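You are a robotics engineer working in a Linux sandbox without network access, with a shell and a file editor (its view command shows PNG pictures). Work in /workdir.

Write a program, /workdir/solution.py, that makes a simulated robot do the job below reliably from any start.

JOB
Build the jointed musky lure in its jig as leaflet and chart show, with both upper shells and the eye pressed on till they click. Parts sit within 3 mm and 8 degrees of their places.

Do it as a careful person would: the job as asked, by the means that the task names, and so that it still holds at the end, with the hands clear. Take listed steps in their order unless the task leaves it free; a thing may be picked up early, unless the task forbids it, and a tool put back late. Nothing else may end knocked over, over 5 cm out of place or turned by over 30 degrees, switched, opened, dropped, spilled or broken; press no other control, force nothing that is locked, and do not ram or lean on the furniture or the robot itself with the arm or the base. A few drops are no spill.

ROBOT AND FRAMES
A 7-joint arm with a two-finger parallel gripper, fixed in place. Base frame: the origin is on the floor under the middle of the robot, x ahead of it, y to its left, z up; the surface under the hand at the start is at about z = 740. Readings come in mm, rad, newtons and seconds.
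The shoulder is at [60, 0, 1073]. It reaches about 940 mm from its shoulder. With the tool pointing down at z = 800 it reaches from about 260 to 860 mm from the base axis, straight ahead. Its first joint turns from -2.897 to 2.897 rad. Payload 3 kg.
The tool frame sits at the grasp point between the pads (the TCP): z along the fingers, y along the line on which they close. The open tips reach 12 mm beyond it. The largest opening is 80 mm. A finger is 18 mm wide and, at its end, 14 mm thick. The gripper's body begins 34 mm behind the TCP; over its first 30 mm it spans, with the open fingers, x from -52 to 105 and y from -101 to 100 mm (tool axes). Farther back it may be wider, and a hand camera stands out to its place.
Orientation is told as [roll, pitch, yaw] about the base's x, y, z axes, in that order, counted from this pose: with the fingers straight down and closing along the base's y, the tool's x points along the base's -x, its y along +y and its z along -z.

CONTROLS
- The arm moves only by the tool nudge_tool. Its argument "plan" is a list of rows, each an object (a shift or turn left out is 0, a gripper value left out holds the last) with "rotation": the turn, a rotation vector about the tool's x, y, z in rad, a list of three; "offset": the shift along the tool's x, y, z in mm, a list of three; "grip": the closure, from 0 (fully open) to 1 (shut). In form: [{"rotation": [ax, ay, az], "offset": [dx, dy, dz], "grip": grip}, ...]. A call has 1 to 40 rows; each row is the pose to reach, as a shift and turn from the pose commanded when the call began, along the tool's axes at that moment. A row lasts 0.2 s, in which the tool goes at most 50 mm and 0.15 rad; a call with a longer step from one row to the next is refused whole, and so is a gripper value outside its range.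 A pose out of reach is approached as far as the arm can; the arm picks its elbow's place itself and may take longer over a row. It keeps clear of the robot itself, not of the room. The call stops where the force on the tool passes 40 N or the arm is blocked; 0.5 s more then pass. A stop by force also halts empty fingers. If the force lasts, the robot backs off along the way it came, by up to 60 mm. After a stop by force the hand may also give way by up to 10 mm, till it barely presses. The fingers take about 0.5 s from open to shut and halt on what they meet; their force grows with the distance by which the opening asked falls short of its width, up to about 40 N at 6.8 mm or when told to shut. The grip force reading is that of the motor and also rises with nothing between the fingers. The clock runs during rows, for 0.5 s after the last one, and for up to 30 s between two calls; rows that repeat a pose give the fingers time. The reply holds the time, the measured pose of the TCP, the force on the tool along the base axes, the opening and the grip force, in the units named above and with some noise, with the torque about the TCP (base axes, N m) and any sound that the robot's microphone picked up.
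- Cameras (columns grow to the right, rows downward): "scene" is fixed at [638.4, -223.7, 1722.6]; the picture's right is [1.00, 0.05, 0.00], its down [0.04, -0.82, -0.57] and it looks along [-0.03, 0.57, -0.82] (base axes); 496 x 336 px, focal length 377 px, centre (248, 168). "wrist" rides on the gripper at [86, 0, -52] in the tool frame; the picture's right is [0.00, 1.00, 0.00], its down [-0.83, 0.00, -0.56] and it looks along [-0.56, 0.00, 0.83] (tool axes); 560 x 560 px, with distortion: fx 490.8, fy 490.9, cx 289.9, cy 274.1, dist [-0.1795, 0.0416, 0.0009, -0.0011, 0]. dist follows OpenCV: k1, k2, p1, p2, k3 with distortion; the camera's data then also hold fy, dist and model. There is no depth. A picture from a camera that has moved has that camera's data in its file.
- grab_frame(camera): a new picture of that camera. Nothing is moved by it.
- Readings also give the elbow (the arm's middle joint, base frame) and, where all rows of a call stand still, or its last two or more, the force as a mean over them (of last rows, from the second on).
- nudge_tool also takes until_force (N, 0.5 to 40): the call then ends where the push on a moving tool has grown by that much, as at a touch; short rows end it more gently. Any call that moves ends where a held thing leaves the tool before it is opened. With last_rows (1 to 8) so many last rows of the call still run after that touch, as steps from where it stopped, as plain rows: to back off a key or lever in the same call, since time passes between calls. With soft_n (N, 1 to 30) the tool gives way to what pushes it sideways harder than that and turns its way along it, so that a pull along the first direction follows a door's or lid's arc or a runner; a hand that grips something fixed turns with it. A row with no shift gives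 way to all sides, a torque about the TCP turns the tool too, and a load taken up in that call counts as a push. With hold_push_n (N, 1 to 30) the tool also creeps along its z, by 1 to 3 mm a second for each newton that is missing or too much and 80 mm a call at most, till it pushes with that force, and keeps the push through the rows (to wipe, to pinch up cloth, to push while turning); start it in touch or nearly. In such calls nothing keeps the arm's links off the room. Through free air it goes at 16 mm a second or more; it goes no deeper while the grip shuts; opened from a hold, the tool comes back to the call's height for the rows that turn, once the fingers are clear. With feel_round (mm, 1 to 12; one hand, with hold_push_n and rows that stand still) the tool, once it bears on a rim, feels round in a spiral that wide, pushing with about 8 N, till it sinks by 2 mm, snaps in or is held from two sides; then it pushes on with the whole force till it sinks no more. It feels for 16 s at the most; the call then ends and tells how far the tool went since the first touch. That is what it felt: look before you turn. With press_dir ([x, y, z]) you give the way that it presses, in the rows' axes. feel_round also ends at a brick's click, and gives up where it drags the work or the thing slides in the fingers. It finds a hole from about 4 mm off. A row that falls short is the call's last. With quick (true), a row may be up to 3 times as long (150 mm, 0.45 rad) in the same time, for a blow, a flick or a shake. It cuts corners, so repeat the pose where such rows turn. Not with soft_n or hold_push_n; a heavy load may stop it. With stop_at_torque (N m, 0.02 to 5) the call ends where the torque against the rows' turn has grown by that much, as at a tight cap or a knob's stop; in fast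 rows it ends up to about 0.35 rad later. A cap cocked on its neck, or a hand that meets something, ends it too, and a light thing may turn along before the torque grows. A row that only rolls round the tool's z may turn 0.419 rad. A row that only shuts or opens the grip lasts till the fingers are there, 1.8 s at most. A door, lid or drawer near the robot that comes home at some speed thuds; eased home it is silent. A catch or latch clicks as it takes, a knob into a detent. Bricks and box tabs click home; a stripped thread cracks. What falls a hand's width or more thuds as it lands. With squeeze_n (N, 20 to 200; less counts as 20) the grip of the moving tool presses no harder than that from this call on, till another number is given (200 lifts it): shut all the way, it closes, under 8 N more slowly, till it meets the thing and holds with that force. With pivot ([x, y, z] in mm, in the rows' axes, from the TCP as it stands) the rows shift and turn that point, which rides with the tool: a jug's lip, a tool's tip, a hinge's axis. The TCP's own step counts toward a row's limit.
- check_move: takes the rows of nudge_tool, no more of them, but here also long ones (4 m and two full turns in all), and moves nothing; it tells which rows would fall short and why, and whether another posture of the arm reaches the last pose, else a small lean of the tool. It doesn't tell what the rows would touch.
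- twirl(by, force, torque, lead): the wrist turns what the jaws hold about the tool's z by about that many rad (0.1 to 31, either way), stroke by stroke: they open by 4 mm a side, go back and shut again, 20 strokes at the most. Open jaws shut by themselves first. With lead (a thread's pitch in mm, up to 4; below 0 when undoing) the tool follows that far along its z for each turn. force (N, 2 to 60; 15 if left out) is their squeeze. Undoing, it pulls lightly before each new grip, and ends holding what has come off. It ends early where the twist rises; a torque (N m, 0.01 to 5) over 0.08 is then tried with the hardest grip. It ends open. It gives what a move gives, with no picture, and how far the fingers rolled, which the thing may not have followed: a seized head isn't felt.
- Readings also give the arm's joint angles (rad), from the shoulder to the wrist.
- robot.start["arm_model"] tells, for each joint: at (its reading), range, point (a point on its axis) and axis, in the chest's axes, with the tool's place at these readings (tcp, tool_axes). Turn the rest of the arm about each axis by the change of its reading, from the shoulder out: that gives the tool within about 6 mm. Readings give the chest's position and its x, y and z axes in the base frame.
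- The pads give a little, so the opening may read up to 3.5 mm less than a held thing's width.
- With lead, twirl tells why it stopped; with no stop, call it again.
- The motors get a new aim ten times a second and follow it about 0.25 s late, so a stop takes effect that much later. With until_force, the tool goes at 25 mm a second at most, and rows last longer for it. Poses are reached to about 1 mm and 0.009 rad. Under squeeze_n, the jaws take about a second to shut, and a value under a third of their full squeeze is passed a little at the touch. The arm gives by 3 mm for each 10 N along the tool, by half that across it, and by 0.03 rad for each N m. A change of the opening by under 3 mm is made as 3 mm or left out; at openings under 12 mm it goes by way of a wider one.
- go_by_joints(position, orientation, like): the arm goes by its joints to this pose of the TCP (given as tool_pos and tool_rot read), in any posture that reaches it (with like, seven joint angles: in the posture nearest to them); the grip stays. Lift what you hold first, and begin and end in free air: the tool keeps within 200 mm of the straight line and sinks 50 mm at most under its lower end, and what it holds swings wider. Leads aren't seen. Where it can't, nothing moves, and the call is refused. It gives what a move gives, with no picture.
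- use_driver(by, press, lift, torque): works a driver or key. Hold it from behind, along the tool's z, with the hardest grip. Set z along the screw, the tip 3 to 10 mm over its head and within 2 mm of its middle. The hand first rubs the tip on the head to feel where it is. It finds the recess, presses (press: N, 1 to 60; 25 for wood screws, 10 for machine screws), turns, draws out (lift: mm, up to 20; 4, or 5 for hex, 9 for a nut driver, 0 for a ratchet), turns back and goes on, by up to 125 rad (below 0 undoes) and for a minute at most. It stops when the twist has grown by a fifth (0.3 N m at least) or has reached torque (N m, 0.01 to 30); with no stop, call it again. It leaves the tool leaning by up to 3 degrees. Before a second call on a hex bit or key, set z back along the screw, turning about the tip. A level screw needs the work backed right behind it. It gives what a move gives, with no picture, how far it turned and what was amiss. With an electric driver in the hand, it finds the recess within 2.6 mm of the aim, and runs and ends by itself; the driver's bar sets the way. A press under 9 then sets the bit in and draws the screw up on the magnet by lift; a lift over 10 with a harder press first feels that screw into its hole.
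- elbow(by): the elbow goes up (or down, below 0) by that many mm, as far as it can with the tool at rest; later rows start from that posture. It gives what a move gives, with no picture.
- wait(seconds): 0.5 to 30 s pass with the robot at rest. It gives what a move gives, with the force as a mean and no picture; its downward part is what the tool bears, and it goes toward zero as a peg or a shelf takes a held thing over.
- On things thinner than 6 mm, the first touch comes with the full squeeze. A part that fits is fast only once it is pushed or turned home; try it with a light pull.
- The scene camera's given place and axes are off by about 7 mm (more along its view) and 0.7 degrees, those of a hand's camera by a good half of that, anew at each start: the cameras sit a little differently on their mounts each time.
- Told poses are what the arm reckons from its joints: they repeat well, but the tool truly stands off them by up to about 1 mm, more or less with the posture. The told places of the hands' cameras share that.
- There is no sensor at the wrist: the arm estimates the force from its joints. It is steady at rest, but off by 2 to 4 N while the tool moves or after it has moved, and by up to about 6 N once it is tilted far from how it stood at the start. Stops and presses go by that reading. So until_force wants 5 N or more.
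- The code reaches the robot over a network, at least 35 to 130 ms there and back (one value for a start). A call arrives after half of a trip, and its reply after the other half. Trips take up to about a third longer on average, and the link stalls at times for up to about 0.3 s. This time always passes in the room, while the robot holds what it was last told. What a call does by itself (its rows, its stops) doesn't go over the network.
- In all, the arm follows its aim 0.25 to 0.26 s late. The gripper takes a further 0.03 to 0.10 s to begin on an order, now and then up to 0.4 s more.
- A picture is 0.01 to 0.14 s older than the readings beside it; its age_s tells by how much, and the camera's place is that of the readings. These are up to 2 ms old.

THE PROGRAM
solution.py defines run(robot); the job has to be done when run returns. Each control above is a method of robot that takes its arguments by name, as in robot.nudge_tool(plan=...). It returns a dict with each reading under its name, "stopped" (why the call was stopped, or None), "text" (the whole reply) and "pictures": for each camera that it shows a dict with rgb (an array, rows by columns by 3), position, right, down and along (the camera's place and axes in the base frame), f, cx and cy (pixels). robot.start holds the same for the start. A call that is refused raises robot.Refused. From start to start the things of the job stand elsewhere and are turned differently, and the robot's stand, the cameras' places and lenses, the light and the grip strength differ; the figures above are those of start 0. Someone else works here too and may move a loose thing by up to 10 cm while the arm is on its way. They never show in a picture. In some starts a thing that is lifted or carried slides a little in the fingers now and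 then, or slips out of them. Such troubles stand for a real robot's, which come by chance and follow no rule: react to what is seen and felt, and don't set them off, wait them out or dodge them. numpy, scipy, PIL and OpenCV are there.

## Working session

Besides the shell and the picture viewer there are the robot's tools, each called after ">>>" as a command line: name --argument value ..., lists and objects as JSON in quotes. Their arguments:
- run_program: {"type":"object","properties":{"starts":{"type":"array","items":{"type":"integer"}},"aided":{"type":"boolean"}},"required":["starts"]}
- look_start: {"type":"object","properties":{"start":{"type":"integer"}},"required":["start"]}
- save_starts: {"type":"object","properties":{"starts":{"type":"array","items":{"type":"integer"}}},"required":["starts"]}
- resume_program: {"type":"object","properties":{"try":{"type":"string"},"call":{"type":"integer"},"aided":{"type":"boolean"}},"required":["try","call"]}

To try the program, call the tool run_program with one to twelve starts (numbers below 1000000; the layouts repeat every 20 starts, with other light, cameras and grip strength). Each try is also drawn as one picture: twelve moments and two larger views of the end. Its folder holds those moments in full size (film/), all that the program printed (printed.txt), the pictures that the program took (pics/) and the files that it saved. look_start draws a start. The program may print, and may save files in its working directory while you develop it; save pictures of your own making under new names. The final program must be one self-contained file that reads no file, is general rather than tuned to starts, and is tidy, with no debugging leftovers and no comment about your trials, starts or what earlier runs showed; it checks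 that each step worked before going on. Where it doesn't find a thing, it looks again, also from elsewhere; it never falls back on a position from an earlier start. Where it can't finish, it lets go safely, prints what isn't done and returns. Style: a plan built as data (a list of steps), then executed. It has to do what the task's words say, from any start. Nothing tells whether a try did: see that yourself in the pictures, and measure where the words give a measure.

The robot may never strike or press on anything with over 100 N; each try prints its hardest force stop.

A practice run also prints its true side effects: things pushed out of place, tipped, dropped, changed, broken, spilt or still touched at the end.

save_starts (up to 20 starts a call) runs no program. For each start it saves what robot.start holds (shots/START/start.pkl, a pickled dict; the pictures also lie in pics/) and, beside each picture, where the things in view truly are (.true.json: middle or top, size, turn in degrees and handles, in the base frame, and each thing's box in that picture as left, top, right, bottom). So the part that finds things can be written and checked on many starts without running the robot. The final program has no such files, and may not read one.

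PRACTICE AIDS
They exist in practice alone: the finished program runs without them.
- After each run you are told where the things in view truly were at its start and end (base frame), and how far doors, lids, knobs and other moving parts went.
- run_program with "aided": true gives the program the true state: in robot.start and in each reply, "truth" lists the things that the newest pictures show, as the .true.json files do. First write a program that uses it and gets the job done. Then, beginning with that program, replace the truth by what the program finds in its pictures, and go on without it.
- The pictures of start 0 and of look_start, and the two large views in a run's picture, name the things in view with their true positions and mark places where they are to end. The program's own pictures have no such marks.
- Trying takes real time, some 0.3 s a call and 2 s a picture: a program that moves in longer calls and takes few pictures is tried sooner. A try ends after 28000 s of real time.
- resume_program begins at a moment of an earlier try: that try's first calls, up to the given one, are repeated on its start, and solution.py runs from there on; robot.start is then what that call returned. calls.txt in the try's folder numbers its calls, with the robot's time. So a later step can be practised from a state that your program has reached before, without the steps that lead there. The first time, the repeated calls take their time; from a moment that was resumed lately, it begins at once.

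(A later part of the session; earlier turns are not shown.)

```bash
cd /workdir; cat src/6_job.py
```

```text
# ---------------------------------------------------------------- the job

@dataclass
class Step:
    part: str
    holder: str           # what the part goes into or onto
    seat: np.ndarray      # the part's pose on the holder
    entry: float          # how far above its seat the part first meets the holder
    click: bool = False
    covers: bool = False  # whether the part hides its holder from the camera
    slotted: bool = False  # whether it goes in only where the lip's tang meets a slot
    jolts: bool = False   # whether pressing it on may shake the lip outward


def pocket(pockets, index, yaw=0.0):
    return level(*pockets[index][:2], SEAM - POCKET_DEPTH, yaw)


PLAN = [
    Step('lower tail shell', 'jig', level(-93), 14, covers=True),
    Step('lower head shell', 'jig', level(58), 14, covers=True),
    Step('joint link', 'lower tail shell', pocket(TAIL_POCKETS, 3), POCKET_DEPTH),
    Step('rattle chamber', 'lower head shell', pocket(HEAD_POCKETS, 1), POCKET_DEPTH),
    Step('small slug', 'lower tail shell', pocket(TAIL_POCKETS, 2), POCKET_DEPTH),
    Step('large slug', 'lower head shell', pocket(HEAD_POCKETS, 2), POCKET_DEPTH),
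    Step('wire hanger', 'lower tail shell', pocket(TAIL_POCKETS, 0, PI), POCKET_DEPTH),
    Step('wire hanger', 'lower tail shell', pocket(TAIL_POCKETS, 1, -PI / 2), POCKET_DEPTH),
    Step('wire hanger', 'lower head shell', pocket(HEAD_POCKETS, 3, -PI / 2), POCKET_DEPTH),
    Step('wire hanger', 'lower head shell', pocket(HEAD_POCKETS, 4), POCKET_DEPTH),
    Step('diving lip', 'lower head shell', LIP_SEAT, 12, slotted=True),
    Step('upper tail shell', 'lower tail shell', level(z=SEAM), 8, click=True, covers=True),
    Step('upper head shell', 'lower head shell', level(z=SEAM), 8, click=True, covers=True, slotted=True, jolts=True),
    Step('glass eye', 'upper head shell', level(*EYE_SEAT), 4, click=True, jolts=True),
]

LOOK = 55.0           # how far the hand stands back from a grasp for a close look
RELEASE = 6.0         # by how much the fingers open to let go
ARCS = [(0.9, 7, 430, 0), (0.9, 6, 420, 0.3), (1.05, 9, 600, 0.15)]   # half angle, pictures, radius and pitch of a sweep
cheapest = itemgetter(0)


def play(part, T, view, shift, turn):
    """The shift and turn that a part can have between the fingers, as far as the picture can show them."""
    if part == 'diving lip':
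        return (0, shift), 0
    hidden_ring = part == 'wire hanger' and wire_shown(view, T, view.cover()) < 0.65
    return shift, 0 if part in ROUND_PARTS or hidden_ring else turn


class Unfinished(Exception):
    """The job can't go on."""


class Builder:
    def __init__(self, robot):
        self.arm = Arm(robot)
        scene = robot.start['pictures']['scene']
        eye, along = np.array(scene['position']), np.array(scene['along'])
        self.middle = bearing(eye + along * (TABLE - eye[2]) / along[2])
        self.colour = self.chart = None
        self.built = []          # the jig and what has been set in
        self.loose = []          # what lies on the table
        self.walls = NO_POINTS
        self.held = None         # the part in the hand, with its pose in the tool frame
        self.width = 0.0         # its width between the fingers
        self.source = None       # where it was picked up
        self.lost = None         # a part that has to be found again, with its likeliest pose
        self.drags = []          # the tool's poses at the start of earlier drags
        self.lip_in_block = True
        self.clicks = 0          # the clicks heard before the present step

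    # ---- moving

    def obstacles(self, *without):
        return np.vstack([solid([t for t in self.built + self.loose if t not in without]), self.walls])

    def travel(self, goal, opening=None):
        """Goes to a pose, as low as what lies on the way allows, and round the boards."""
        start, end = coordinates(self.arm.tool), coordinates(goal)
        wide = max(self.arm.opening, opening or 0)
        for radius in (np.inf, 760, 700, 640, 580, 500):
            inner = [np.r_[c[0], min(c[1], radius), c[2:]] for c in (start, end)]
            way = np.vstack([np.linspace(start, inner[0], 6), np.linspace(*inner, 40), np.linspace(inner[1], end, 6)])
            way[:, 2] = np.maximum(way[:, 2].min() if self.held else way[:, 2], self.cruising_heights(way, wide))
            poses = [from_coordinates(c) for c in way]
            if all(stretch(T) < STRETCH_LIMIT + 2 and clearance(T, wide, near(self.walls, T, 230)) > 0 for T in poses):
                break
        if not self.arm.route([start, *way, end], 26 if self.held else 42, opening):
            raise Trouble('the move was stopped')
        if norm(self.arm.tool[:3, 3] - goal[:3, 3]) > 12 or angle_between(self.arm.tool, goal) > 0.06:
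            self.arm.change_posture(raised(goal, 60))
            self.arm.line(goal)

    def cruising_heights(self, way, opening):
        """For each point of a way, the height at which hand and load pass over everything."""
        fingers = [box(-9, 9, -opening / 2 - 14, opening / 2 + 14, 0, TIP)] + (self.held.bodies() if self.held else [])
        points = solid(self.built + self.loose)
        places = np.array([polar(*c[:3])[:2] for c in way])
        distance = norm(places[:, None] - points[None, :, :2], axis=2)
        heights = []
        for carried in (np.vstack(fingers), HAND_CORNERS):
            reach = norm(carried[:, :2], axis=1).max() + 12
            tops = (points[:, 2] - 0.8 * np.maximum(distance - reach, 0)).max(1, initial=TABLE + (14 if self.held else 25))
            heights.append(tops + [10 - (carried @ from_coordinates(c)[2, :3]).min() for c in way])
        return np.maximum(*heights)

    def overview(self, point, height=275):
        """A picture of a place from above, with the fingers out of the way."""
        azimuth, radius = bearing(point), norm(point[:2] - SHOULDER[:2])
        position = polar(azimuth, np.clip(radius + 55 - 0.3 * height, 350, 680), TABLE + height - 65)
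        self.travel(tool_pose(position, azimuth, 0.3), 80)
        return self.arm.snap()

    def side_view(self, T):
        """A picture of the lip's face."""
        azimuth, radius = coordinates(T)[:2]
        options = [(tool_pose(polar(azimuth, radius - back, T[2, 3] + 95), yaw_of(T) + turn + half), back / 20 + abs(turn))
                   for back in (0, 30, 60, 90) for turn in (0, 0.5, -0.5) for half in (0, PI)]
        self.travel(min(options, key=lambda o: o[1] + cost_of(o[0], 80, near(self.walls, o[0])))[0], 80)
        return self.arm.snap()

    def look_round(self, point):
        """Pictures of a place from four sides, as far apart as the arm's reach and the boards allow."""
        back = pose(-apply(self.arm.rig.told, [0, 0, 215]))
        poses = [tool_pose(point, bearing(point) + turn, pitch, roll) @ back
                 for turn in ALL_ROUND[::2] for pitch in (0.05, 0.35, 0.6, -0.2) for roll in (0, 0.4, -0.4)]
        costs = np.array([cost_of(T, 80, near(self.walls, T, 230)) + 4 * (1 - abs(T[2, 2])) for T in poses])
        sights = np.array([(T @ self.arm.rig.told)[:3, 2] for T in poses])
        costs[sights[:, 2] > -0.7] = np.inf
        chosen = []
        for _ in range(4):
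            spacing = norm(sights[:, None] - sights[chosen], axis=2).min(1, initial=0.8)
            chosen.append(np.argmin(costs - 8 * spacing))
        views = []
        for T in sorted((poses[i] for i in set(chosen) if costs[i] < np.inf), key=lambda T: coordinates(T)[5]):
            self.travel(T, 80)
            views.append(self.arm.snap())
        return views

    def sweep(self, half_angle, count, radius, pitch):
        views = []
        azimuths = self.middle + np.linspace(-half_angle, half_angle, count)
        for azimuth in azimuths[::-1] if bearing(self.arm.tool[:3, 3]) > self.middle else azimuths:
            self.travel(tool_pose(polar(azimuth, radius, TABLE + 275), azimuth, pitch), 80)
            views.append(self.arm.snap())
        return views

    # ---- learning the table

    def survey(self):
        """Finds the jig, calibrates the camera on it, and notes parts and boards."""
        views, arcs = [], list(ARCS)
        while not self.built:
            if not arcs:
                raise Unfinished('the jig is not to be seen')
            views += self.sweep(*arcs.pop(0))
            self.colour = table_chroma(views)
            self.built = find_jig(Chart(views, self.colour), views)
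            if self.built and not self.calibrate(self.built[0], facing(views, self.built[0].pose, 3)):
                self.built, self.arm.rig.correction = [], np.eye(4)
        self.built.append(Thing('tabs', self.built[0].pose))
        self.chart = self.take_stock(views)
        while arcs and any(len(self.candidates(step.part)) < self.wanted(step.part) for step in PLAN):
            views += self.sweep(*arcs.pop(0))
            self.chart = self.take_stock(views)
        self.walls = find_walls(self.chart, views, self.built + self.loose)

    def calibrate(self, jig, far_views):
        """Fits the camera's mounting error and the jig's pose to pictures from all four sides; False if they don't fit."""
        rig, views = self.arm.rig, []
        for turn in (-PI / 2, 0, PI / 2, PI):
            yaw = bearing(jig.pose[:3, 3]) + turn
            aim = apply(jig.pose, [0, -10, 0]) + 30 * np.array([np.cos(yaw), np.sin(yaw), 0])
            self.travel(tool_pose(aim, yaw, 0.1) @ pose(-apply(rig.told, [0, 0, 225])), 80)
            views.append(self.arm.snap())
        self.arm.learn_mount()
        fits = []
        for depth in 8 * steps_within(3):
            rig.correction = pose((0, 0, depth))
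            fits.append(fit_camera(views + far_views, jig.pose))
            if fits[-1][0] > 0.75:
                break
        jig.quality, jig.pose, rig.correction = max(fits, key=itemgetter(0))
        dbg('calibrated', jig.quality, jig.pose[:2, 3], np.degrees(yaw_of(jig.pose)), rig.correction[:3, 3], np.degrees(Rotation.from_matrix(rig.correction[:3, :3]).as_rotvec()), rig.told[:3, 3], self.arm.bias, len(fits))  #dbg
        return jig.quality > SURE

    def take_stock(self, views):
        """Replaces what is known of the table, as far as the views show it."""
        chart = Chart(views, self.colour)
        found = find_big(chart, views, self.built, self.lip_in_block)
        kept = [t for t in self.loose if chart.shows(t) < 0.95 and t.name not in [f.name for f in found]]
        found += find_small(chart, views, self.built + found + [t for t in kept if 'shell' in t.name or 'block' in t.name])
        kept = [t for t in kept if all(gap(t, f) > 1 for f in found if f.quality > min(t.quality, SURE))]
        self.loose = kept + [f for f in found if all(gap(t, f) > 1 for t in kept)]
        dbg('stock', [(t.name, t.pose[:2, 3].round(), round(t.quality, 2)) for t in found])  #dbg
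        return chart

    def wanted(self, part):
        return sum(step.part == part for step in PLAN) - sum(t.name == part for t in self.built)

    def candidates(self, part):
        found = sorted((t for t in self.loose if t.part == part and t.quality > FAINT), key=lambda t: -t.quality)
        return found[:self.wanted(part)]

    def accounted_for(self, part):
        return sum(t.quality > SURE for t in self.candidates(part)) == self.wanted(part)

    def miss(self, thing):
        """Notes that a thing isn't where it was thought to be; it has to be found again unless it was one too many."""
        self.loose = [t for t in self.loose if t is not thing]
        self.lost = None if self.accounted_for(thing.part) else thing

    def search(self, part, expected=None):
        """Finds a missing part, however it lies: where it is expected, then all over the table."""
        known = [t for t in self.loose if t.part != part and (expected is not None or t.quality > SURE)]
        known += self.candidates(part)[:self.wanted(part) - 1]
        origin, tried = self.built[0].pose if expected is None else expected, []
        for arc in [None] * (expected is not None) + ARCS:
            self.take_stock(self.sweep(*arc) if arc else [self.overview(expected[:3, 3])])
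            new = [t for t in self.loose if not any(k.name == t.name and apart(k.pose, t.pose) < 8 for k in known)]
            suspects = [t for t in new if (t.part == part or t.quality < SURE) and apart(t.pose, pose(SHOULDER)) < 920]
            places = [(apart(t.pose, origin) + 120 * (t.part != part), t) for t in suspects]
            for _, suspect in sorted(places + [(115, Thing(part, origin, 0))] * (not arc), key=cheapest)[:3]:
                if suspect.name == 'block with lip':
                    return suspect
                if all(apart(suspect.pose, T) > 30 for T in tried):
                    tried.append(suspect.pose)
                    thing = self.inspect(part, suspect, [t for t in self.loose if t not in suspects])
                    if thing:
                        return thing
        if not self.candidates(part):
            raise Unfinished(f'the {part} is not to be seen')
        return self.candidates(part)[0]

    def inspect(self, part, suspect, others):
        """Looks at a place from all round; the part, if it lies there."""
        views = self.look_round(apply(suspect.pose, suspect.shape.middle))
        thing = Hunt(views, part, self.colour, self.built + others).find(suspect.pose) if len(views) > 1 else None
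        dbg('inspect', part, suspect.name, suspect.pose[:3, 3], suspect.quality, len(views), '->', thing and (thing.pose[:3, 3], round(thing.quality, 2), round(np.degrees(tilt_of(thing.pose))), thing.fallen, dbg_truth(part, thing.pose)))  #dbg
        dbg_hunt(part, suspect.pose, len(views), self.built + others)  #dbg
        if not thing and suspect.part == part and suspect.quality > SURE:
            return suspect
        if thing:
            self.loose = [t for t in self.loose if t in others or gap(t, thing) > 1] + [thing]
        return thing

    # ---- taking a part

    def holder(self, name):
        return next(t for t in self.built if t.name == name)

    def place_of(self, step):
        place = self.holder(step.holder).pose @ step.seat
        if step.part == 'joint link':
            return joining(place, self.holder('lower head shell').pose @ pocket(HEAD_POCKETS, 0))
        return place

    def placing(self, step, tool, width):
        """The cost and the part's turn for setting it in with the tool standing so on it."""
        place = self.place_of(step)
        points = NO_POINTS if step.click else near(solid(self.built), place, 70)
        turns = ALL_ROUND if step.part in ROUND_PARTS else [0, PI] if step.part == 'joint link' else [0]
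        return min((cost_of(place @ level(yaw=turn) @ tool, width + RELEASE, points), turn) for turn in turns)

    def options(self, thing, grasps, *ignored):
        points = near(self.obstacles(thing, *ignored), thing.pose, 260)
        costed = [(g.cost + cost_of(thing.pose @ g.tool, g.opening, points), thing, g) for g in grasps]
< truncated lines 268-400 >
...       self.travel(raised(spot @ tool, 20))
        self.arm.line(raised(spot @ tool, -3), step=3, until_force=7)
        self.loose.append(Thing(self.held.name, spot @ part))
        self.release()

    def release(self):
        self.held = None
        self.arm.open(self.width + RELEASE)
        self.arm.line(self.arm.tool @ pose((0, 0, -LOOK)), step=12)

    # ---- setting a part in

    def set_in(self, step):
        """Brings the held part to its place, lowers it till it sits, and lets go."""
        arm, held = self.arm, self.held
        over_rim = raised(inv(held.pose), 3)   # the rim is alike at every turn; only the neighbours count
        turn = level(yaw=self.placing(step, over_rim, self.width)[1])
        self.travel(raised(self.place_of(step) @ turn @ inv(held.pose), step.entry + 20))
        self.aim(step, arm.snap())
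        place = self.place_of(step)
        if step.part == 'diving lip':
            self.gauge_lip(place @ level(y=-15) @ inv(held.pose))
            self.lower(step, place @ level(-0.3, -4) @ inv(held.pose))
            self.slide_home(place[:3, 1])
        else:
            self.lower(step, place @ turn @ inv(held.pose))
        if step.click:
            self.push()
        self.built.append(Thing(step.part, place @ turn, step=step))
        self.release()

    def lower(self, step, goal):
        """Lowers the held part into its seat: where it catches, a little to either side, and then by feel."""
        arm, lengthwise = self.arm, self.built[0].pose[:3, 0]

        def proud():
            dbg('proud', (arm.tool - goal)[2, 3], ((arm.tool - goal)[:3, 3] @ self.built[0].pose[:3, :2]))  #dbg
            return (arm.tool - goal)[2, 3] > max(3.2, step.entry / 2)

        arm.line(raised(goal, step.entry + 4), step=5, until_force=9)
        for shift in (0, 0.7, -0.7, 1.4, -1.4, 0) if step.slotted else (0,):
            aimed = pose(shift * lengthwise) @ goal
            arm.line(raised(aimed, step.entry + 3), raised(aimed, -8), step=2, until_force=15 if step.click else 9)
            if not proud():
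                return
        if step.part != 'diving lip':   # feeling round would wedge it in its slot
            arm.follow([arm.tool] * 2, hold_push_n=10, feel_round=2.5 if step.click else 4, press_dir=arm.down)
            arm.relax()
        if proud():
            raise Trouble(f'the {step.part} does not go in')

    def gauge_lip(self, standing_on_jig):
        """Stands the held lip on the jig beside its slot, which levels it and tells whether it has slid in the fingers."""
        arm = self.arm
        arm.line(raised(standing_on_jig, 28), step=8)
        arm.line(raised(standing_on_jig, -4), step=3, until_force=7)
        dbg('gauge', (arm.tool - standing_on_jig)[2, 3])  #dbg
        if (arm.tool - standing_on_jig)[2, 3] > 4.5:
            raise Trouble('the diving lip has slid in the fingers')
        arm.line(raised(standing_on_jig, 17), step=6)

    def slide_home(self, inward):
        """Slides the held lip along its slot to the end, and eases it off that."""
        arm = self.arm
        start = arm.tool
        arm.line(raised(pose(11 * inward) @ start, 0.5), step=0.6, until_force=7)
        dbg('slid home', (arm.tool - start)[:3, 3] @ inward)  #dbg
        arm.line(pose(-2 * inward) @ arm.tool, step=1)

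    def aim(self, step, view):
        """Renews the poses of the held part and of its holder from a picture of both."""
        held = self.held
        guess = view.tool @ held.pose
        if step.part != 'diving lip':
            T, quality = track([view], held.shape, guess, *play(step.part, guess, view, 7 if step.covers else 3, 0.08))
            dbg('in hand', quality, held.quality, (inv(view.tool) @ (T - guess))[:3, 3], np.degrees(wrap(yaw_of(T) - yaw_of(guess))), dbg_truth(step.part, T))  #dbg
            moved = apart(T, guess) > 1 or angle_between(T, guess) > 0.07
            if quality < 0.6 * held.quality or moved and not (step.covers and quality > 0.8 * held.quality):
                raise Trouble(f'the {step.part} has slid in the fingers')
            held.pose = inv(view.tool) @ T
        if not step.covers:
            for name in [step.holder] + ['lower head shell'] * (step.part == 'joint link'):
                self.refit(self.holder(name), view, [apply(view.tool, b) for b in held.bodies()])

    def refit(self, shell, view, hidden=()):
        above = [b for t in self.built[2:] if t is not shell and t.pose[2, 3] >= shell.pose[2, 3] - 1
                 for b in (SEATED[t.name].at(t.pose).bodies if t.name in SEATED else t.bodies())]
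        T, quality = track([view], shell.shape, shell.pose, 2, 0.015, above + list(hidden))
        dbg('refit', shell.name, quality, (T - shell.pose)[:2, 3], np.degrees(wrap(yaw_of(T) - yaw_of(shell.pose))), dbg_truth(shell.name, T))  #dbg
        if quality > CLEAR:
            shell.pose = T

    def measure(self, thing, view, refit=True):
        """How far a part that was set in lies from its place, and how well its outline fits there."""
        step = thing.step
        if refit and not step.covers:
            self.refit(self.holder(step.holder), view)
        place = self.place_of(step)
        shape, turn = SEATED.get(step.part, thing.shape), 0.03 if step.covers else 0.15
        T, quality = track([view], shape, level(*place[:3, 3], yaw_of(thing.pose)), 4, 0 if step.part in ROUND_PARTS else turn)
        if step.part == 'wire hanger':
            pointing, plain = wire_direction([view], T)
            dbg('wire', plain, np.degrees(angle_between(pointing, place)))  #dbg
            quality *= plain > CLEAR and (angle_between(pointing, place) + angle_between(T, place)) / 2 < 0.09
        dbg('check', step.part, quality, (inv(place) @ T)[:2, 3], np.degrees(wrap(yaw_of(T) - yaw_of(thing.pose))), dbg_truth(step.part, T))  #dbg
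        if quality > FAINT:
            thing.pose = T
        sideways = 0.6 if step.part == 'diving lip' else 1   # the lip may lean in its slot
        return norm((inv(place) @ T)[:2, 3] * (sideways, 1)), quality

    def check(self, step):
        """Sees that the last part sits in its place; one that stands askew in its pocket is pressed straight."""
        thing, look = self.built[-1], self.arm.tool
        off, quality = self.measure(thing, self.side_view(thing.pose) if step.part == 'diving lip' else self.arm.snap())
        if step.part in SEATED and (off > 1.9 or quality < 0.46):
            for x in (-19, 19) if step.part == 'joint link' else (0,):
                self.touch(apply(self.place_of(step), [x, 0, 16]))
            self.arm.line(look, opening=40)
            off, quality = self.measure(thing, self.arm.snap())
        if quality < CLEAR or off > 2.5:
            off, quality = self.measure(thing, self.overview(thing.pose[:3, 3], 220))
        if (quality < FAINT or off > 2.5) and not (step.click and self.clicked()):
            self.miss(self.built.pop())
            raise Trouble(f'the {step.part} does not sit in its place')

    def review(self, shell):
        """Sees that all still sits in a lower shell before it is closed, and sets in anew what does not."""
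        above = self.overview(self.holder(shell).pose[:3, 3], 220)
        for thing in [t for t in self.built if t.step and t.step.holder == shell]:
            off, quality = self.measure(thing, self.side_view(thing.pose) if thing.name == 'diving lip' else above, refit=False)
            if quality < FAINT or off > 2.8:
                self.built.remove(thing)
                self.miss(thing)
                self.carry_out(thing.step)

    def touch(self, point, press=False):
        """Puts the shut fingers on a point from above, and presses if asked."""
        top = tool_pose(point + [0, 0, TIP], yaw_of(self.arm.tool) + PI)
        self.arm.line(raised(top, 25), opening=0)
        self.arm.line(raised(top, 8), raised(top, -4), step=3, until_force=9)
        if press:
            self.push()
        self.arm.line(raised(top, 25))

    def clicked(self):
        return self.arm.clicks > self.clicks

    def push(self):
        """Presses down, harder each time, till there is a click."""
        for force, step in ((22, 1.5), (36, 1.5), (40, 3)):
            if not self.clicked():
                self.arm.line(raised(self.arm.tool, -force * GIVE[2] - 4 * step), step=step, until_force=force)
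                self.arm.relax()

    def press_home(self):
        """Presses on the last part if it has not clicked, and on the earlier ones too if one has popped loose."""
        pressed = [t for t in self.built[::-1] if t.step and t.step.click]
        for thing in 2 * pressed if self.arm.pops else pressed[:1]:
            for x in (0, -25, 25) if thing.step.covers else (0, 0):
                if not self.clicked():
                    self.touch(apply(thing.pose, [x, 0, thing.shape.bodies[0][:, 2].max()]), press=True)
        if self.arm.pops and not self.clicked():
            raise Unfinished('a part has popped loose and does not click again')

    def lip_stands_out(self):
        """How far the lip has slid out of the closed head; None if it is not to be seen."""
        head = self.holder('upper head shell')
        view = self.side_view(self.holder('diving lip').pose)
        self.refit(head, view)
        place = head.pose @ level(z=-SEAM) @ LIP_SEAT
        T, quality = track([view], BLADE, place @ level(y=-5), (1.5, 8), 0.09)
        dbg('lip out', quality, (inv(place) @ T)[:2, 3], np.degrees(wrap(yaw_of(T) - yaw_of(place))), dbg_truth('diving lip', T))  #dbg
        return -(inv(place) @ T)[1, 3] if quality > FAINT else None

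    def nudge_lip(self, farther):
        """Pushes the lip along its slot with the side of the shut fingers."""
        blade_end = self.holder('upper head shell').pose @ level(z=-SEAM) @ LIP_SEAT @ level(y=-24)
        poses = [blade_end @ tool_pose((0, farther - 9, 12 + TIP), yaw) for yaw in ACROSS]
        end = min(poses, key=strain)
        start = pose(-18 * blade_end[:3, 1]) @ end
        self.travel(raised(start, 35), 0)
        self.arm.line(start, step=8, until_force=7)
        self.arm.line(end, end, step=1.5, until_force=6)
        self.arm.line(start, raised(start, 35), step=8)

    def keep_lip(self):
        """Sees that the lip still sits in its place, and pushes it back if not."""
        for farther in (0.3, 1.0, 2.0, None):
            out = self.lip_stands_out()
            if out is not None and out < (1.3 if farther == 0.3 else 2.0):
                return
            if farther is None:
                raise Unfinished('the diving lip has left its place')
            self.nudge_lip(farther)

    # ---- the steps

    def sits(self, step, thing):
        """Whether a part that was lost has come to lie in its very place."""
        offset = inv(self.place_of(step)) @ thing.pose
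        turn = 0 if step.part in ROUND_PARTS else wrap(2 * yaw_of(offset)) / 2 if step.part == 'joint link' else yaw_of(offset)
        shift = norm(apply(offset, thing.shape.middle) - thing.shape.middle)
        lean = 0.15 if step.part == 'diving lip' else 0.1
        return thing.part == step.part and shift < 2.4 and tilt_of(offset) < lean and abs(turn) < 0.1

    def attempt(self, step):
        """One go at a step; False if it only served to bring a part to where it can be taken."""
        thing = None
        self.arm.lift_elbow()
        if self.lost or not self.candidates(step.part):
            thing = self.search(self.lost.part, self.lost.pose) if self.lost else self.search(step.part)
            self.lost = None
            if thing.part != step.part and not thing.fallen:
                return False
        if thing and self.sits(step, thing) and not step.click:
            self.loose.remove(thing)
            self.built.append(replace(thing, step=step))
            return True
        if step.covers and step.click and not (thing and thing.fallen):
            thing = None
            self.review(step.holder)
            if not self.candidates(step.part):
                return False
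        thing, grasp = self.approach(step, thing)
        self.grip(thing, grasp)
        if not grasp.direct:
            self.set_down(self.candidates(step.part)[:1] if thing.part != step.part and not thing.fallen else ())
            if thing.fallen:
                self.miss(self.loose[-1])
            return False
        self.set_in(step)
        self.check(step)
        if step.click:
            self.press_home()
            if not self.clicked():
                self.miss(self.built.pop())
                raise Trouble(f'the {step.part} does not click')
        return True

    def carry_out(self, step):
        self.clicks, troubled, done = self.arm.clicks, False, False
        for _ in range(20):
            try:
                if troubled:
                    self.free_hand()
                troubled = False
                done = done or self.attempt(step)
                if done and step.jolts:
                    self.press_home()
                    self.keep_lip()
                if done and (self.clicked() or not step.click):
                    return
            except Trouble as trouble:
                print(f'Trying again: {trouble}.')
                dbg('TROUBLE', trouble)  #dbg
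                troubled = True
        raise Unfinished(f'the {step.part} could not be set in')

    def free_hand(self):
        """Backs off after a trouble, and sets down what is still held."""
        arm = self.arm
        arm.line(raised(arm.tool, 25), step=8)
        if self.held and arm.opening < 0.4 * self.width:
            T = arm.tool @ self.held.pose
            back = self.source[:2, 3] - T[:2, 3]
            self.lost = Thing(self.held.name, level(*T[:2, 3] + back * min(1, 40 / (norm(back) + 1)), TABLE, yaw_of(T)))
            self.held = None
        if self.held:
            self.set_down()

    def withdraw(self):
        """Sets down what is still held, and takes the hand away."""
        for _ in range(3):
            try:
                if self.held:
                    self.free_hand()
                self.overview(self.built[0].pose[:3, 3] if self.built else self.arm.tool[:3, 3])
                return
            except (Trouble, self.arm.robot.Refused) as reason:
                print(f'The hand is not yet clear: {reason}.')


def run(robot):
    builder, todo = Builder(robot), list(PLAN)
    try:
        builder.survey()
        while todo:
            dbg('=====', todo[0].part)  #dbg
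            builder.carry_out(todo[0])
            todo.pop(0)
    except Exception as reason:   # whatever stops the job, the hand still has to let go
        dbg(__import__('traceback').format_exc())  #dbg
        print(f"Stopped: {reason}. Not done: {', '.join(step.part for step in todo)}.")
    builder.withdraw()
    if not todo:
        print('The lure is built.' if builder.clicked() else 'Not done: a part has popped loose.')
```

```bash
cd /workdir; sed -n 262,405p src/6_job.py
```

```text
        turns = ALL_ROUND if step.part in ROUND_PARTS else [0, PI] if step.part == 'joint link' else [0]
        return min((cost_of(place @ level(yaw=turn) @ tool, width + RELEASE, points), turn) for turn in turns)

    def options(self, thing, grasps, *ignored):
        points = near(self.obstacles(thing, *ignored), thing.pose, 260)
        costed = [(g.cost + cost_of(thing.pose @ g.tool, g.opening, points), thing, g) for g in grasps]
        return [option for option in costed if option[0] < np.inf]

    def choose(self, step, things):
        """The best thing to take and the grasp on it: to set it in, to fetch it, or to clear the way to it."""
        if all(self.accounted_for(s.part) for s in PLAN):   # then any doubtful find is only a shadow
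            self.loose = [t for t in self.loose if t.quality > SURE or t.name == 'block']
        options = [o for t in things if t.part == step.part and not t.fallen for o in self.options(t, direct_grasps(t.part))]
        options = sorted(options, key=cheapest)[:1 if step.part in ROUND_PARTS else None]
        options = [(cost + self.placing(step, g.tool, g.width)[0], t, g) for cost, t, g in options]
        options = [o for o in options if o[0] < np.inf] or [o for t in things for o in self.options(t, indirect_grasps(t))]
        if not options:
            first, grasps = things[0], indirect_grasps(things[0])
            for other in sorted(self.loose, key=lambda t: apart(t.pose, first.pose))[1:4]:
                if not options and other.name in HOLDS and self.options(first, grasps, other):
                    options = self.options(other, indirect_grasps(other))
        if not options:
            self.drag(things[0])
            raise Trouble(f'there was no room to take the {things[0].part}')
        best = min(options, key=cheapest)  #dbg
        dbg('choose', best[1].name, best[1].pose[:2, 3], 'cost', best[0], 'direct', best[2].direct, 'open', best[2].opening, np.degrees(coordinates(best[1].pose @ best[2].tool)[3:]))  #dbg
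        return min(options, key=cheapest)[1:]

    def close_look(self, thing):
        """The thing as a new picture from the present pose shows it."""
        views = [self.arm.snap()]
        if thing.fallen:
            return best_fit(views, [(thing.name, thing.pose)], 3, 0)
        neighbours = [t for t in self.built[2:] + self.loose if t is not thing and apart(t.pose, thing.pose) < 150]
        hidden = [b for t in neighbours for b in t.bodies()]
        turn = 0 if thing.part in ROUND_PARTS else 0.06 if 'shell' in thing.part else 0.2
        return follow_wire(views, best_fit(views, [(thing.name, thing.pose)], 6, turn, hidden), hidden)

    def approach(self, step, thing):
        """Ends above a part that two looks in a row have shown at the same place."""
        faced = False
        for _ in range(6):
            thing, grasp = self.choose(step, [thing] if thing else self.candidates(step.part))
            sideways = thing.name == 'block with lip' and not faced
            if sideways:
                flipped = thing.pose @ inv(LIP_IN_BLOCK) @ level(yaw=PI) @ LIP_IN_BLOCK
                seen = best_fit([self.side_view(thing.pose)], [(thing.name, thing.pose), (thing.name, flipped)], 5, 0.1)
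            else:
                self.travel(thing.pose @ grasp.tool @ pose((0, 0, -LOOK)), max(grasp.opening, 36))
                seen = self.close_look(thing)
            dbg('look', thing.name, seen.quality, 'moved', (seen.pose - thing.pose)[:2, 3], np.degrees(wrap(yaw_of(seen.pose) - yaw_of(thing.pose))), dbg_truth(thing.part, seen.pose))  #dbg
            if seen.quality < (FAINT if thing.fallen or thing.name == 'diving lip' else CLEAR):
                self.miss(thing)
                raise Trouble(f'the {thing.part} is not where it was')
            steady = apart(seen.pose, thing.pose) < 3.5 and angle_between(seen.pose, thing.pose) < 0.2
            thing.pose, faced = seen.pose, faced or sideways
            if steady and not sideways:
                return thing, grasp
        self.miss(thing)
        raise Trouble(f'the {thing.part} does not lie still')

    def grip(self, thing, grasp):
        """Takes the part, sees how it sits in the fingers, and lifts it."""
        arm, goal = self.arm, thing.pose @ grasp.tool
        self.miss(thing)
        arm.line(goal @ pose((0, 0, -32)), opening=grasp.opening)
        arm.line(goal @ pose((0, 0, -20)), goal, step=5, until_force=10)
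        if norm((arm.tool - goal)[:3, 3]) > 3:
            raise Trouble('the fingers met something')
        if thing.fallen and fingertip_height(goal, grasp.opening) < TABLE + 1.6:
            arm.line(raised(goal, -4), step=1, until_force=6)
            arm.line(raised(arm.tool, 0.5))
        arm.open(0)
        guess = arm.tool @ inv(grasp.tool)
        askew = 0 if grasp.direct or 'shell' not in thing.part else abs(guess[:3, 0] @ arm.tool[:3, 1])
        seen = Thing(thing.part, guess)
        if not thing.fallen:
            view, T = arm.snap(), level(*guess[:2, 3], thing.pose[2, 3], yaw_of(guess))
            seen = best_fit([view], [(thing.part, T)], *play(thing.part, T, view, 3 + 25 * askew, 0.06 + 1.2 * askew))
            seen = max(seen, follow_wire([view], seen), key=lambda t: t.quality)
        dbg('shut', arm.opening, grasp.width, seen.quality, (inv(arm.tool) @ (seen.pose - guess))[:3, 3], np.degrees(wrap(yaw_of(seen.pose) - yaw_of(guess))), dbg_truth(thing.part, seen.pose))  #dbg
        if thing.part == 'diving lip' and seen.quality < FAINT:   # nothing else is as thin, so the opening tells
            seen = Thing(thing.part, guess)
        slack = 3.7 + grasp.width * (0.25 if thing.fallen else askew)
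        right_width = max(1.5, grasp.width - slack) < arm.opening < grasp.width + 1.5 + 2 * thing.fallen
        if not right_width or grasp.direct and seen.quality < FAINT:
            arm.open(grasp.opening)
            raise Trouble(f'the {thing.part} is not in the fingers')
        if thing.name == 'block with lip':
            self.loose.append(Thing('block', thing.pose @ inv(LIP_IN_BLOCK)))
        self.lip_in_block &= thing.part != 'diving lip'
        self.held, self.width = Thing(thing.part, inv(arm.tool) @ seen.pose, seen.quality), arm.opening + PADS_GIVE
        self.lost, self.source = None, seen.pose
        if not arm.line(raised(arm.tool, 20), step=7):
            raise Trouble('the lift was stopped')

    def drag(self, thing):
        """Draws a part out into the open, with the shut fingertips on top of it."""
        self.miss(thing)
        plan = best_drag(thing, near(self.obstacles(), thing.pose, 300), self.drags)
        dbg('drag', thing.name, plan and (plan[0][:3, 3], plan[1]))  #dbg
        if plan:
            start, move = plan
            self.drags.append(start)
            self.travel(raised(start, 30), 0)
            self.arm.line(raised(start, -3), step=3, until_force=5)
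            pressed = raised(self.arm.tool, -3)
            self.arm.line(pressed, step=1.5)
            self.arm.line(pose(move) @ pressed, step=4, until_force=20)
            self.lost = Thing(thing.name, pose(0.8 * move) @ thing.pose)

    def free_spot(self, tool, part, shunned):
        """A place on the bare table for a tool and a part that stand so over it, far from the shunned things.

        A shell or the lip is best turned as in the jig, so that the wrist can bring it there.
        """
        points, own = self.obstacles(), solid([Thing(self.held.name, part)])[::4]
        tree, now, jig = cKDTree(points[:, :2]), self.arm.tool, self.built[0].pose
        one_way = self.held.name == 'diving lip' or 'shell' in self.held.name
        bare = cv2.distanceTransform(cv2.medianBlur(self.chart.table.astype(np.uint8), 15), cv2.DIST_L2, 3) * self.chart.cell

        def cost(spot):
            flat = apply(spot, own)
            room = min(tree.query(flat[:, :2])[0].min(), lookup(bare, self.chart.cells(flat)).min() + 5)
            if room < 12 or any(apart(spot, t.pose) < 220 for t in shunned):
                return 1000 - room
            askew = wrap(yaw_of(spot @ part) - bearing(spot[:3, 3]) - yaw_of(jig) + bearing(jig[:3, 3]))
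            return (min(cost_of(spot @ tool, self.width + RELEASE, near(points, spot)), 500) + one_way * abs(askew)
                    + 150 / room + apart(spot, now) / 80 + angle_between(spot @ tool, now) / 3)

        return min((level(*polar(self.middle + turn, radius, TABLE), coordinates(now)[[0, 5]].sum() + yaw)
                    for radius in range(420, 730, 30) for turn in np.linspace(-0.8, 0.8, 25) for yaw in ALL_ROUND[::3]), key=cost)

    def set_down(self, shunned=()):
        """Stands the held part on the table."""
        risk, tool, part = standing(self.held.name, inv(self.held.pose))
        spot = self.free_spot(tool, part, shunned)
        dbg('set down', risk, spot[:2, 3], np.degrees(coordinates(spot @ tool)[3:]), (spot @ tool)[2, 3])  #dbg
        self.travel(raised(spot @ tool, 20))
        self.arm.line(raised(spot @ tool, -3), step=3, until_force=7)
        self.loose.append(Thing(self.held.name, spot @ part))
        self.release()

    def release(self):
```

```bash
cd /workdir; cat src/5_room.py
```

```text
# ---------------------------------------------------------------- room for the hand, and grasps

def surface(shape, spacing=2.5):
    """Points on the top of each body of a shape, its edge included."""
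    points = []
    for body in shape.bodies:
        hull = cv2.convexHull(body[:, :2].astype(np.float32))
        low, high = body[:, :2].min(0), body[:, :2].max(0)
        grid = np.stack(np.meshgrid(*(np.arange(a, b, 2 * spacing) for a, b in zip(low, high))), -1).reshape(-1, 2)
        inner = [p for p in grid if cv2.pointPolygonTest(hull, tuple(p), False) > 0]
        flat = np.vstack([dotted(np.vstack([hull[:, 0], hull[:1, 0]]), spacing)] + inner)
        points.append(np.c_[flat, np.full(len(flat), body[:, 2].max())])
    return np.vstack(points)


def dotted(line, spacing):
    run = np.r_[0, np.cumsum(norm(np.diff(line, axis=0), axis=1))]
    at = np.linspace(0, run[-1], int(run[-1] / spacing) + 2)
    return np.array([np.interp(at, run, a) for a in line.T]).T


SURFACES = {name: surface(shape) for name, shape in SHAPES.items()}
WIRES = {'wire hanger': np.vstack([dotted(l, 2) for l in HANGER_WIRE.lines]) + [0, 0, 1],
         'joint link': np.vstack([dotted(l, 2) for l in wire(-12, 12).lines]) + [0, 0, 1]}
NO_POINTS = np.zeros((0, 3))
BOARDS_LEAN = 0.5


def solid(things):
    """Points on the upper sides of things."""
    points = [NO_POINTS]
    for thing in things:
        sides = thing.shape.bodies if tilt_of(thing.pose) > 0.2 else []
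        points.append(apply(thing.pose, np.vstack([SURFACES[thing.name], WIRES.get(thing.name, NO_POINTS), *sides])))
    return np.vstack(points)


def find_walls(chart, views, things):
    """Points on the leaflet and the chart, which stand behind the parts and lean back."""
    standing = (chart.seen & ~chart.table & ~chart.shade(things, views, 8)).astype(np.uint8)
    standing = cv2.morphologyEx(cv2.morphologyEx(standing, cv2.MORPH_CLOSE, disc(2)), cv2.MORPH_OPEN, disc(16))
    radii, points = np.arange(600.0, 1100.0, 2), [NO_POINTS]
    for azimuth in np.arange(-PI, PI, 0.008):
        hits = radii[lookup(standing, chart.cells(polar(azimuth, radii, radii).T), cv2.INTER_NEAREST) > 0]
        points += [polar(azimuth, foot + BOARDS_LEAN * h, TABLE + h) for foot in hits[:1] for h in range(8, 260, 14)]
    return np.vstack(points)


def fingertip_height(T, opening):
    return T[2, 3] + TIP * T[2, 2] - 9 * abs(T[2, 0]) - (opening / 2 + 14) * abs(T[2, 1])


def clearance(T, opening, points):
    """The room beside the fingers and the hand's body, among the points that they don't pass over."""
    high = points[:, 2] > fingertip_height(T, opening) - 0.3
    x, y, z = apply(inv(T), points).T
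    fingers = np.maximum(abs(x) - 9, abs(y) - opening / 2 - 14 - np.clip(-4 - z, 0, 32))
    body = np.minimum(np.maximum(abs(x) - 52, abs(y) - 101), np.maximum(abs(x - 55) - 55, abs(y) - 55))
    behind = z < -30 - np.clip((x - 74) / 1.4, 0, 22) - np.clip((-44 - x) / 0.7, 0, 10)
    return min(fingers[high & (z < TIP + 0.3)].min(initial=99), body[behind].min(initial=99))


HAND_CORNERS = np.array([[-51, 0, -44], [105, 0, -56], [0, 101, -34], [0, -101, -34]], float)


@dataclass
class Grasp:
    tool: np.ndarray      # the tool's pose in the part's frame
    width: float
    opening: float
    cost: float = 0.0
    direct: bool = True   # whether the part can go straight to its place in this grasp


def make_grasp(name, spot, tip, yaw, pitch, margin=2.5):
    """The middle of the fingertips' edge at `tip` above a spot of the part; None if they don't fit.

    The shut fingers keep `margin` away from a wire; below 0, they may push it aside by so much.
    """
    T = tool_pose((*spot, tip), yaw, pitch) @ pose((0, 0, -TIP))
    top = SURFACES[name]
    x, y, z = apply(inv(T), np.vstack([top, top * [1, 1, 0] + [0, 0, tip]])).T
    pinched = y[(abs(x) < 9) & (z < TIP + 4)]
    width = np.ptp(pinched)
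    if width > 70:
        return None
    T = T @ pose((0, (pinched.min() + pinched.max()) / 2, 0))
    opening = min(80.0, width + (22 if width > 30 else 16))
    wires = WIRES.get(name, NO_POINTS)
    wires = wires[abs(apply(inv(T), wires)[:, 1]) > width / 2 - margin]
    if clearance(T, opening, wires + [0, 0, 1.2]) < 1:
        return None
    over_ring = clearance(T, opening, wires[wires[:, 0] > 20] + [0, 0, 4]) < 0
    return Grasp(T, width, opening, 6 * abs(pitch) + 3 * over_ring)


def tilted_tip(tip, pitch):
    """The height for the middle of the fingertips' edge that leaves its low corner at `tip`."""
    return tip + 9 * abs(np.sin(pitch))


ALONG, ACROSS = [0.0, PI], [PI / 2, -PI / 2]

# Where a part is taken to be set in: the spot, the fingertips' height and the hand's yaws on it.
HOLDS = {
    'lower tail shell': ((8, 0), 4.0, ALONG),
    'lower head shell': ((-12, 0), 4.0, ALONG),
    'upper tail shell': ((8, 0), 2.5, ALONG),
    'upper head shell': ((-10, 0), 2.5, ALONG),
    'joint link': ((0, 0), 10.2, ACROSS),
    'wire hanger': ((0, 0), 11.4, np.radians([s * a for a in (8, 25, 42, 53, 65, 90, 115, 127, 138, 155, 172) for s in (1, -1)])),
    'rattle chamber': ((0, 0), 10.0, ALL_ROUND),
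    'small slug': ((0, 0), 10.0, ALL_ROUND),
    'large slug': ((0, 0), 10.0, ALL_ROUND),
    'glass eye': ((0, 0), 3.0, ALL_ROUND),
    'diving lip': ((0, -7), 24.0, ACROSS),
}


@cache
def direct_grasps(name):
    spot, tip, yaws = HOLDS[name]
    grasps = []
    pitches = np.radians([0, 5, -5, 10, -10] + ([15, -15, 22, -22, 30] if name == 'diving lip' else []))
    for yaw in yaws:
        for pitch in pitches:
            grasp = make_grasp(name, spot, tilted_tip(tip - 0.5 * bool(pitch), pitch), yaw, pitch)
            if grasp:
                # The camera has to see the hanger's ring and the lip's blade.
                away = {'wire hanger': 2 * max(0, np.cos(yaw) - 0.3), 'diving lip': 2 * (yaw < 0)}
                grasp.cost += away.get(name, 0)
                grasps += [grasp, narrowed(grasp)]
    return grasps


def fetching_holds(name):
    """Spots along a part, the hand's yaws on it, and costs. A shell turns into line as long as both pads meet its sides."""
    if 'shell' not in name:
        return [(x, yaw, abs(x) / 25) for x in ((-19, 19) if name == 'joint link' else (0,)) for yaw in ALL_ROUND]
    outline, holds = HEAD if 'head' in name else TAIL, []
    for x, yaw in product(np.linspace(-0.72, 0.72, 9) * outline[0][-1], ALL_ROUND):
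        askew = np.arcsin(abs(np.sin(yaw)))
        if askew < 1.1 and abs(x) + np.interp(x, *outline) * np.tan(askew) + 9 / np.cos(askew) < outline[0][-1] + 2:
            holds.append((x, yaw, abs(x) / 25 + 6 * askew))
    return holds


@cache
def fetching_grasps(name):
    """Grasps that only serve to bring a part to where it can be taken well."""
    if name == 'diving lip':
        return [replace(grasp, direct=False) for grasp in direct_grasps(name)]
    grasps = []
    pitches = np.radians([0, 10, -10, 15, -15, 20, -20, 25, -25, 30, -30, 35, 40])
    for (x, yaw, cost), pitch in product(fetching_holds(name), pitches):
        for tip in [tilted_tip(2.0, pitch)] + [11.2 + abs(pitch)] * (name in SEATED):
            grasp = make_grasp(name, (x, 0), tip, yaw, pitch, margin=-1)
            if grasp and grasp.cost + cost < 9:
                grasp = replace(grasp, cost=grasp.cost + cost + (tip > 10), direct=False)
                grasps += [grasp, narrowed(grasp)]
    return grasps


def pinch_lines(thing):
    """Where opposite faces of a part can be pinched, in its frame: a point, a direction, the width and a cost."""
    x, y, z = np.eye(3)
    if 'shell' in thing.name:
        outline, height = HEAD if 'head' in thing.name else TAIL, 4 if 'upper' in thing.name else SEAM - 4
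        spots = np.linspace(0.9, -0.6, 7) * outline[0][0]
        return [((at, 0, height), y, 2 * np.interp(at, *outline), abs(at) / 40) for at in spots]
    if thing.name == 'diving lip':
        upper = 1.5 * np.sign(thing.pose[2, 0])
        return ([((upper, 0, h), y, 48, 0) for h in (14.5, 18, 21.5)] + [((upper, -8, 18), z, 36, 0)]
                + [((0, at, h), x, 4, 0) for at, h in ((-7, 8), (-7, 28), (-15, 18), (15, 18))])
    if thing.name == 'joint link':
        return [((0, 0, 8), x, 50, 0)] + [((at, 0, 8), *line, 1) for at in (-19, 19) for line in ((y, 12), (z, 16))]
    width = np.ptp(thing.shape.bodies[0][:, 0])
    flat = np.arctan2(*thing.pose[2, 1::-1]) + PI / 2
    heights = (4,) if thing.name == 'glass eye' else (4.5, 8, 11.5)
    lines = [((0, 0, h), level(yaw=flat + turn)[:3, 0], width, 0) for turn in ALL_ROUND[:12:2] for h in heights]
    if thing.name != 'glass eye':
        lines.append(((0, 0, 8), z, 16, 0))
    return lines + [((12, 0, 8), x, 36, 1)] * (thing.name == 'wire hanger')


RIGHTING_PITCHES = (-0.59, -0.45, -0.3, -0.15, 0, 0.25, 0.5, 0.74, 0.92)
PAD_SPOTS = list(product((-5.5, 0, 5.5), (8.5, 6, 3))) + [(-7.2, 10.2), (0, 10), (7.2, 10.2)]


def righting_grasps(thing):
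    """Pinches on a part as it lies, costed by how safely it can be stood up from them."""
    own, grasps = apply(thing.pose, np.vstack(thing.shape.bodies + [WIRES.get(thing.name, NO_POINTS)])), []
    for (point, direction, width, cost), side in product(pinch_lines(thing), (1, -1)):
        axis, opening = side * thing.pose[:3, :3] @ direction, min(80, width + 16)
        slope, yaw = np.arcsin(np.clip(axis[2], -1, 1)), np.arctan2(-axis[0], axis[1])
        rolls = {round(slope - np.clip(slope, -lean, lean), 2) for lean in (0, 0.3, 0.6)}
        for roll, pitch, (aside, depth) in product(rolls, RIGHTING_PITCHES, PAD_SPOTS):
            T = tool_pose(apply(thing.pose, point), yaw, 0, roll) @ pose(turn=(0, pitch, 0)) @ pose((aside, 0, -depth))
            if abs(roll) > 0.6 or fingertip_height(T, opening) < TABLE + 0.7:
                continue
            _, y, z = apply(inv(T), own).T
            if clearance(T, opening, own[(abs(y) > width / 2 + 3) | (z < -25)]) > 1:
                tool = inv(thing.pose) @ T
                doubt = 8 * abs(slope - roll) + 4 / (9 - abs(aside)) + 4 / (TIP - depth)
                grasp = Grasp(tool, width, opening, cost + doubt + standing(thing.name, tool)[0], direct=False)
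                grasps += [grasp, narrowed(grasp)]
    return grasps


STANDING_POSES = np.array([tool_pose((0, 0, 0), 0, pitch) for pitch in np.radians(np.arange(-34, 81))])
TOPPLING_TILTS = {'diving lip': 0.1, 'wire hanger': 0.28}


def standing(name, tool):
    """How to stand a part on the table with the tool so on it: the risk, and both poses over the spot."""
    tools = STANDING_POSES
    parts = np.concatenate([tools @ inv(T @ tool) for T in (np.eye(4), FLIPS.get(name, np.eye(4)))])
    foot = (parts[:, 2, :3] @ np.vstack(SHAPES[name].bodies).T).min(1) + parts[:, 2, 3]
    hand = np.minimum((tools[:, 2, :3] @ HAND_CORNERS.T).min(1) - 3, TIP * tools[:, 2, 2] - 9 * abs(tools[:, 2, 0]) - 1)
    hand, tilt = np.tile(hand, 2), tilt_of(parts)
    drop = np.maximum(foot - hand, 0)
    topples = 1 - np.exp(-((tilt + drop / 100) / TOPPLING_TILTS.get(name, 0.5)) ** 2)
    overturns = 1 / (1 + np.exp((1.8 - tilt) / 0.06))
    falls = tilt if 'shell' in name else np.minimum(tilt, abs(tilt - PI / 2))
    risk = 12 * (topples + overturns) + 5 * falls + drop / 5 + 2 * np.tile(abs(tools[:, 2, 0]), 2)
    best = risk.argmin()
    over = level(*-parts[best, :2, 3], -min(foot[best], hand[best]))
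    return risk[best], over @ tools[best % len(tools)], level(yaw=yaw_of(parts[best]))


def indirect_grasps(thing):
    tilt = tilt_of(thing.pose)
    return (fetching_grasps(thing.part) if tilt < 0.45 else []) + (righting_grasps(thing) if thing.fallen else [])


def narrowed(grasp):
    return replace(grasp, opening=grasp.width + 7, cost=grasp.cost + 1.5)


def cost_of(T, opening, points):
    """How badly a tool pose suits the arm and fits among the points; infinite if it doesn't."""
    cost = strain(T)
    if cost == np.inf or apply(T, HAND_CORNERS)[:, 2].min() < TABLE + 2.5 or fingertip_height(T, opening) < TABLE + 0.7:
        return np.inf
    room = clearance(T, opening, points)
    return np.inf if room < 1 else cost + max(0, 8 - room) ** 2 / 10


def top_spots(thing):
    """Points on top of a part on which the fingertips can bear, the middle first, and the top's normals there."""
    own, faces = thing.shape.bodies[0], ConvexHull(thing.bodies()[0]).equations
    faces = faces[faces[:, 2] > 0.01]
    offsets = np.array(list(product(steps_within(3) * np.ptp(own[:, 0]) / 7.5, (0, 8, -8), [0])))
    flat = apply(thing.pose, (own.min(0) + own.max(0)) / 2 + offsets[:None if 'shell' in thing.name else 1])[:, :2]
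    heights = -(flat @ faces[:, :2].T + faces[:, 3]) / faces[:, 2]
    return np.c_[flat, heights.min(1)], faces[heights.argmin(1), :3]


def best_drag(thing, points, tried):
    """The pose of shut fingers on top of a part, and the move that draws it into the open; None if there is none.

    The pads' edge takes a part along better than the flat fingertips do, and it slides off a top that falls ahead of it.
    """
    in_the_way = cKDTree(points[points[:, 2] > thing.bodies()[0][:, 2].min() + 1.5, :2].tolist() + [SHOULDER[:2]])
    own, (spots, normals) = solid([thing])[:, :2], top_spots(thing)

    def badness(move):
        room = [min(in_the_way.query(own + share * move[:2])[0].min(), 25) for share in np.linspace(0.15, 1, 6)]
        return max(0, norm((spots[0] + move - SHOULDER)[:2]) - 760) / 4 + norm(move) / 25 - np.mean(room) - 3 * min(room)

    def cost(T):
        repeats = sum(apart(T, old) < 15 and angle_between(T, old) < 0.5 for old in tried)
        return cost_of(raised(T, -1), 0, points) + apart(T, pose(spots[0])) / 20 + 3 * abs(abs(T[2, 0]) - 0.35) + 3 * repeats

    touches = [(0, 0), (0, 7), (0, -7), (0.35, 9), (0.7, 9), (-0.3, -9), (-0.55, -9)]
    choices = list(product(range(len(spots)), ALL_ROUND, touches, (0, 11, -11)))
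    poses = [tool_pose(spots[i], yaw, pitch) @ pose((x, y, -TIP)) for i, yaw, (pitch, x), y in choices]
    costs = np.array([cost(T) + abs(choice[3]) / 8 for T, choice in zip(poses, choices)])
    for move in sorted((length * level(yaw=yaw)[:3, 0] for length in (50, 90) for yaw in ALL_ROUND), key=badness)[:12]:
        fall = np.maximum(normals @ move / norm(move), 0)[[choice[0] for choice in choices]]
        for i in np.argsort(costs + 15 * fall)[:min(60, np.isfinite(costs).sum())]:
            if all(cost_of(pose(share * move) @ raised(poses[i], -1), 0, points) < np.inf for share in (0.3, 0.6, 1)):
                return poses[i], move
    return None


def near(points, T, radius=190):
    return points[norm(points[:, :2] - T[:2, 3], axis=1) < radius]
```

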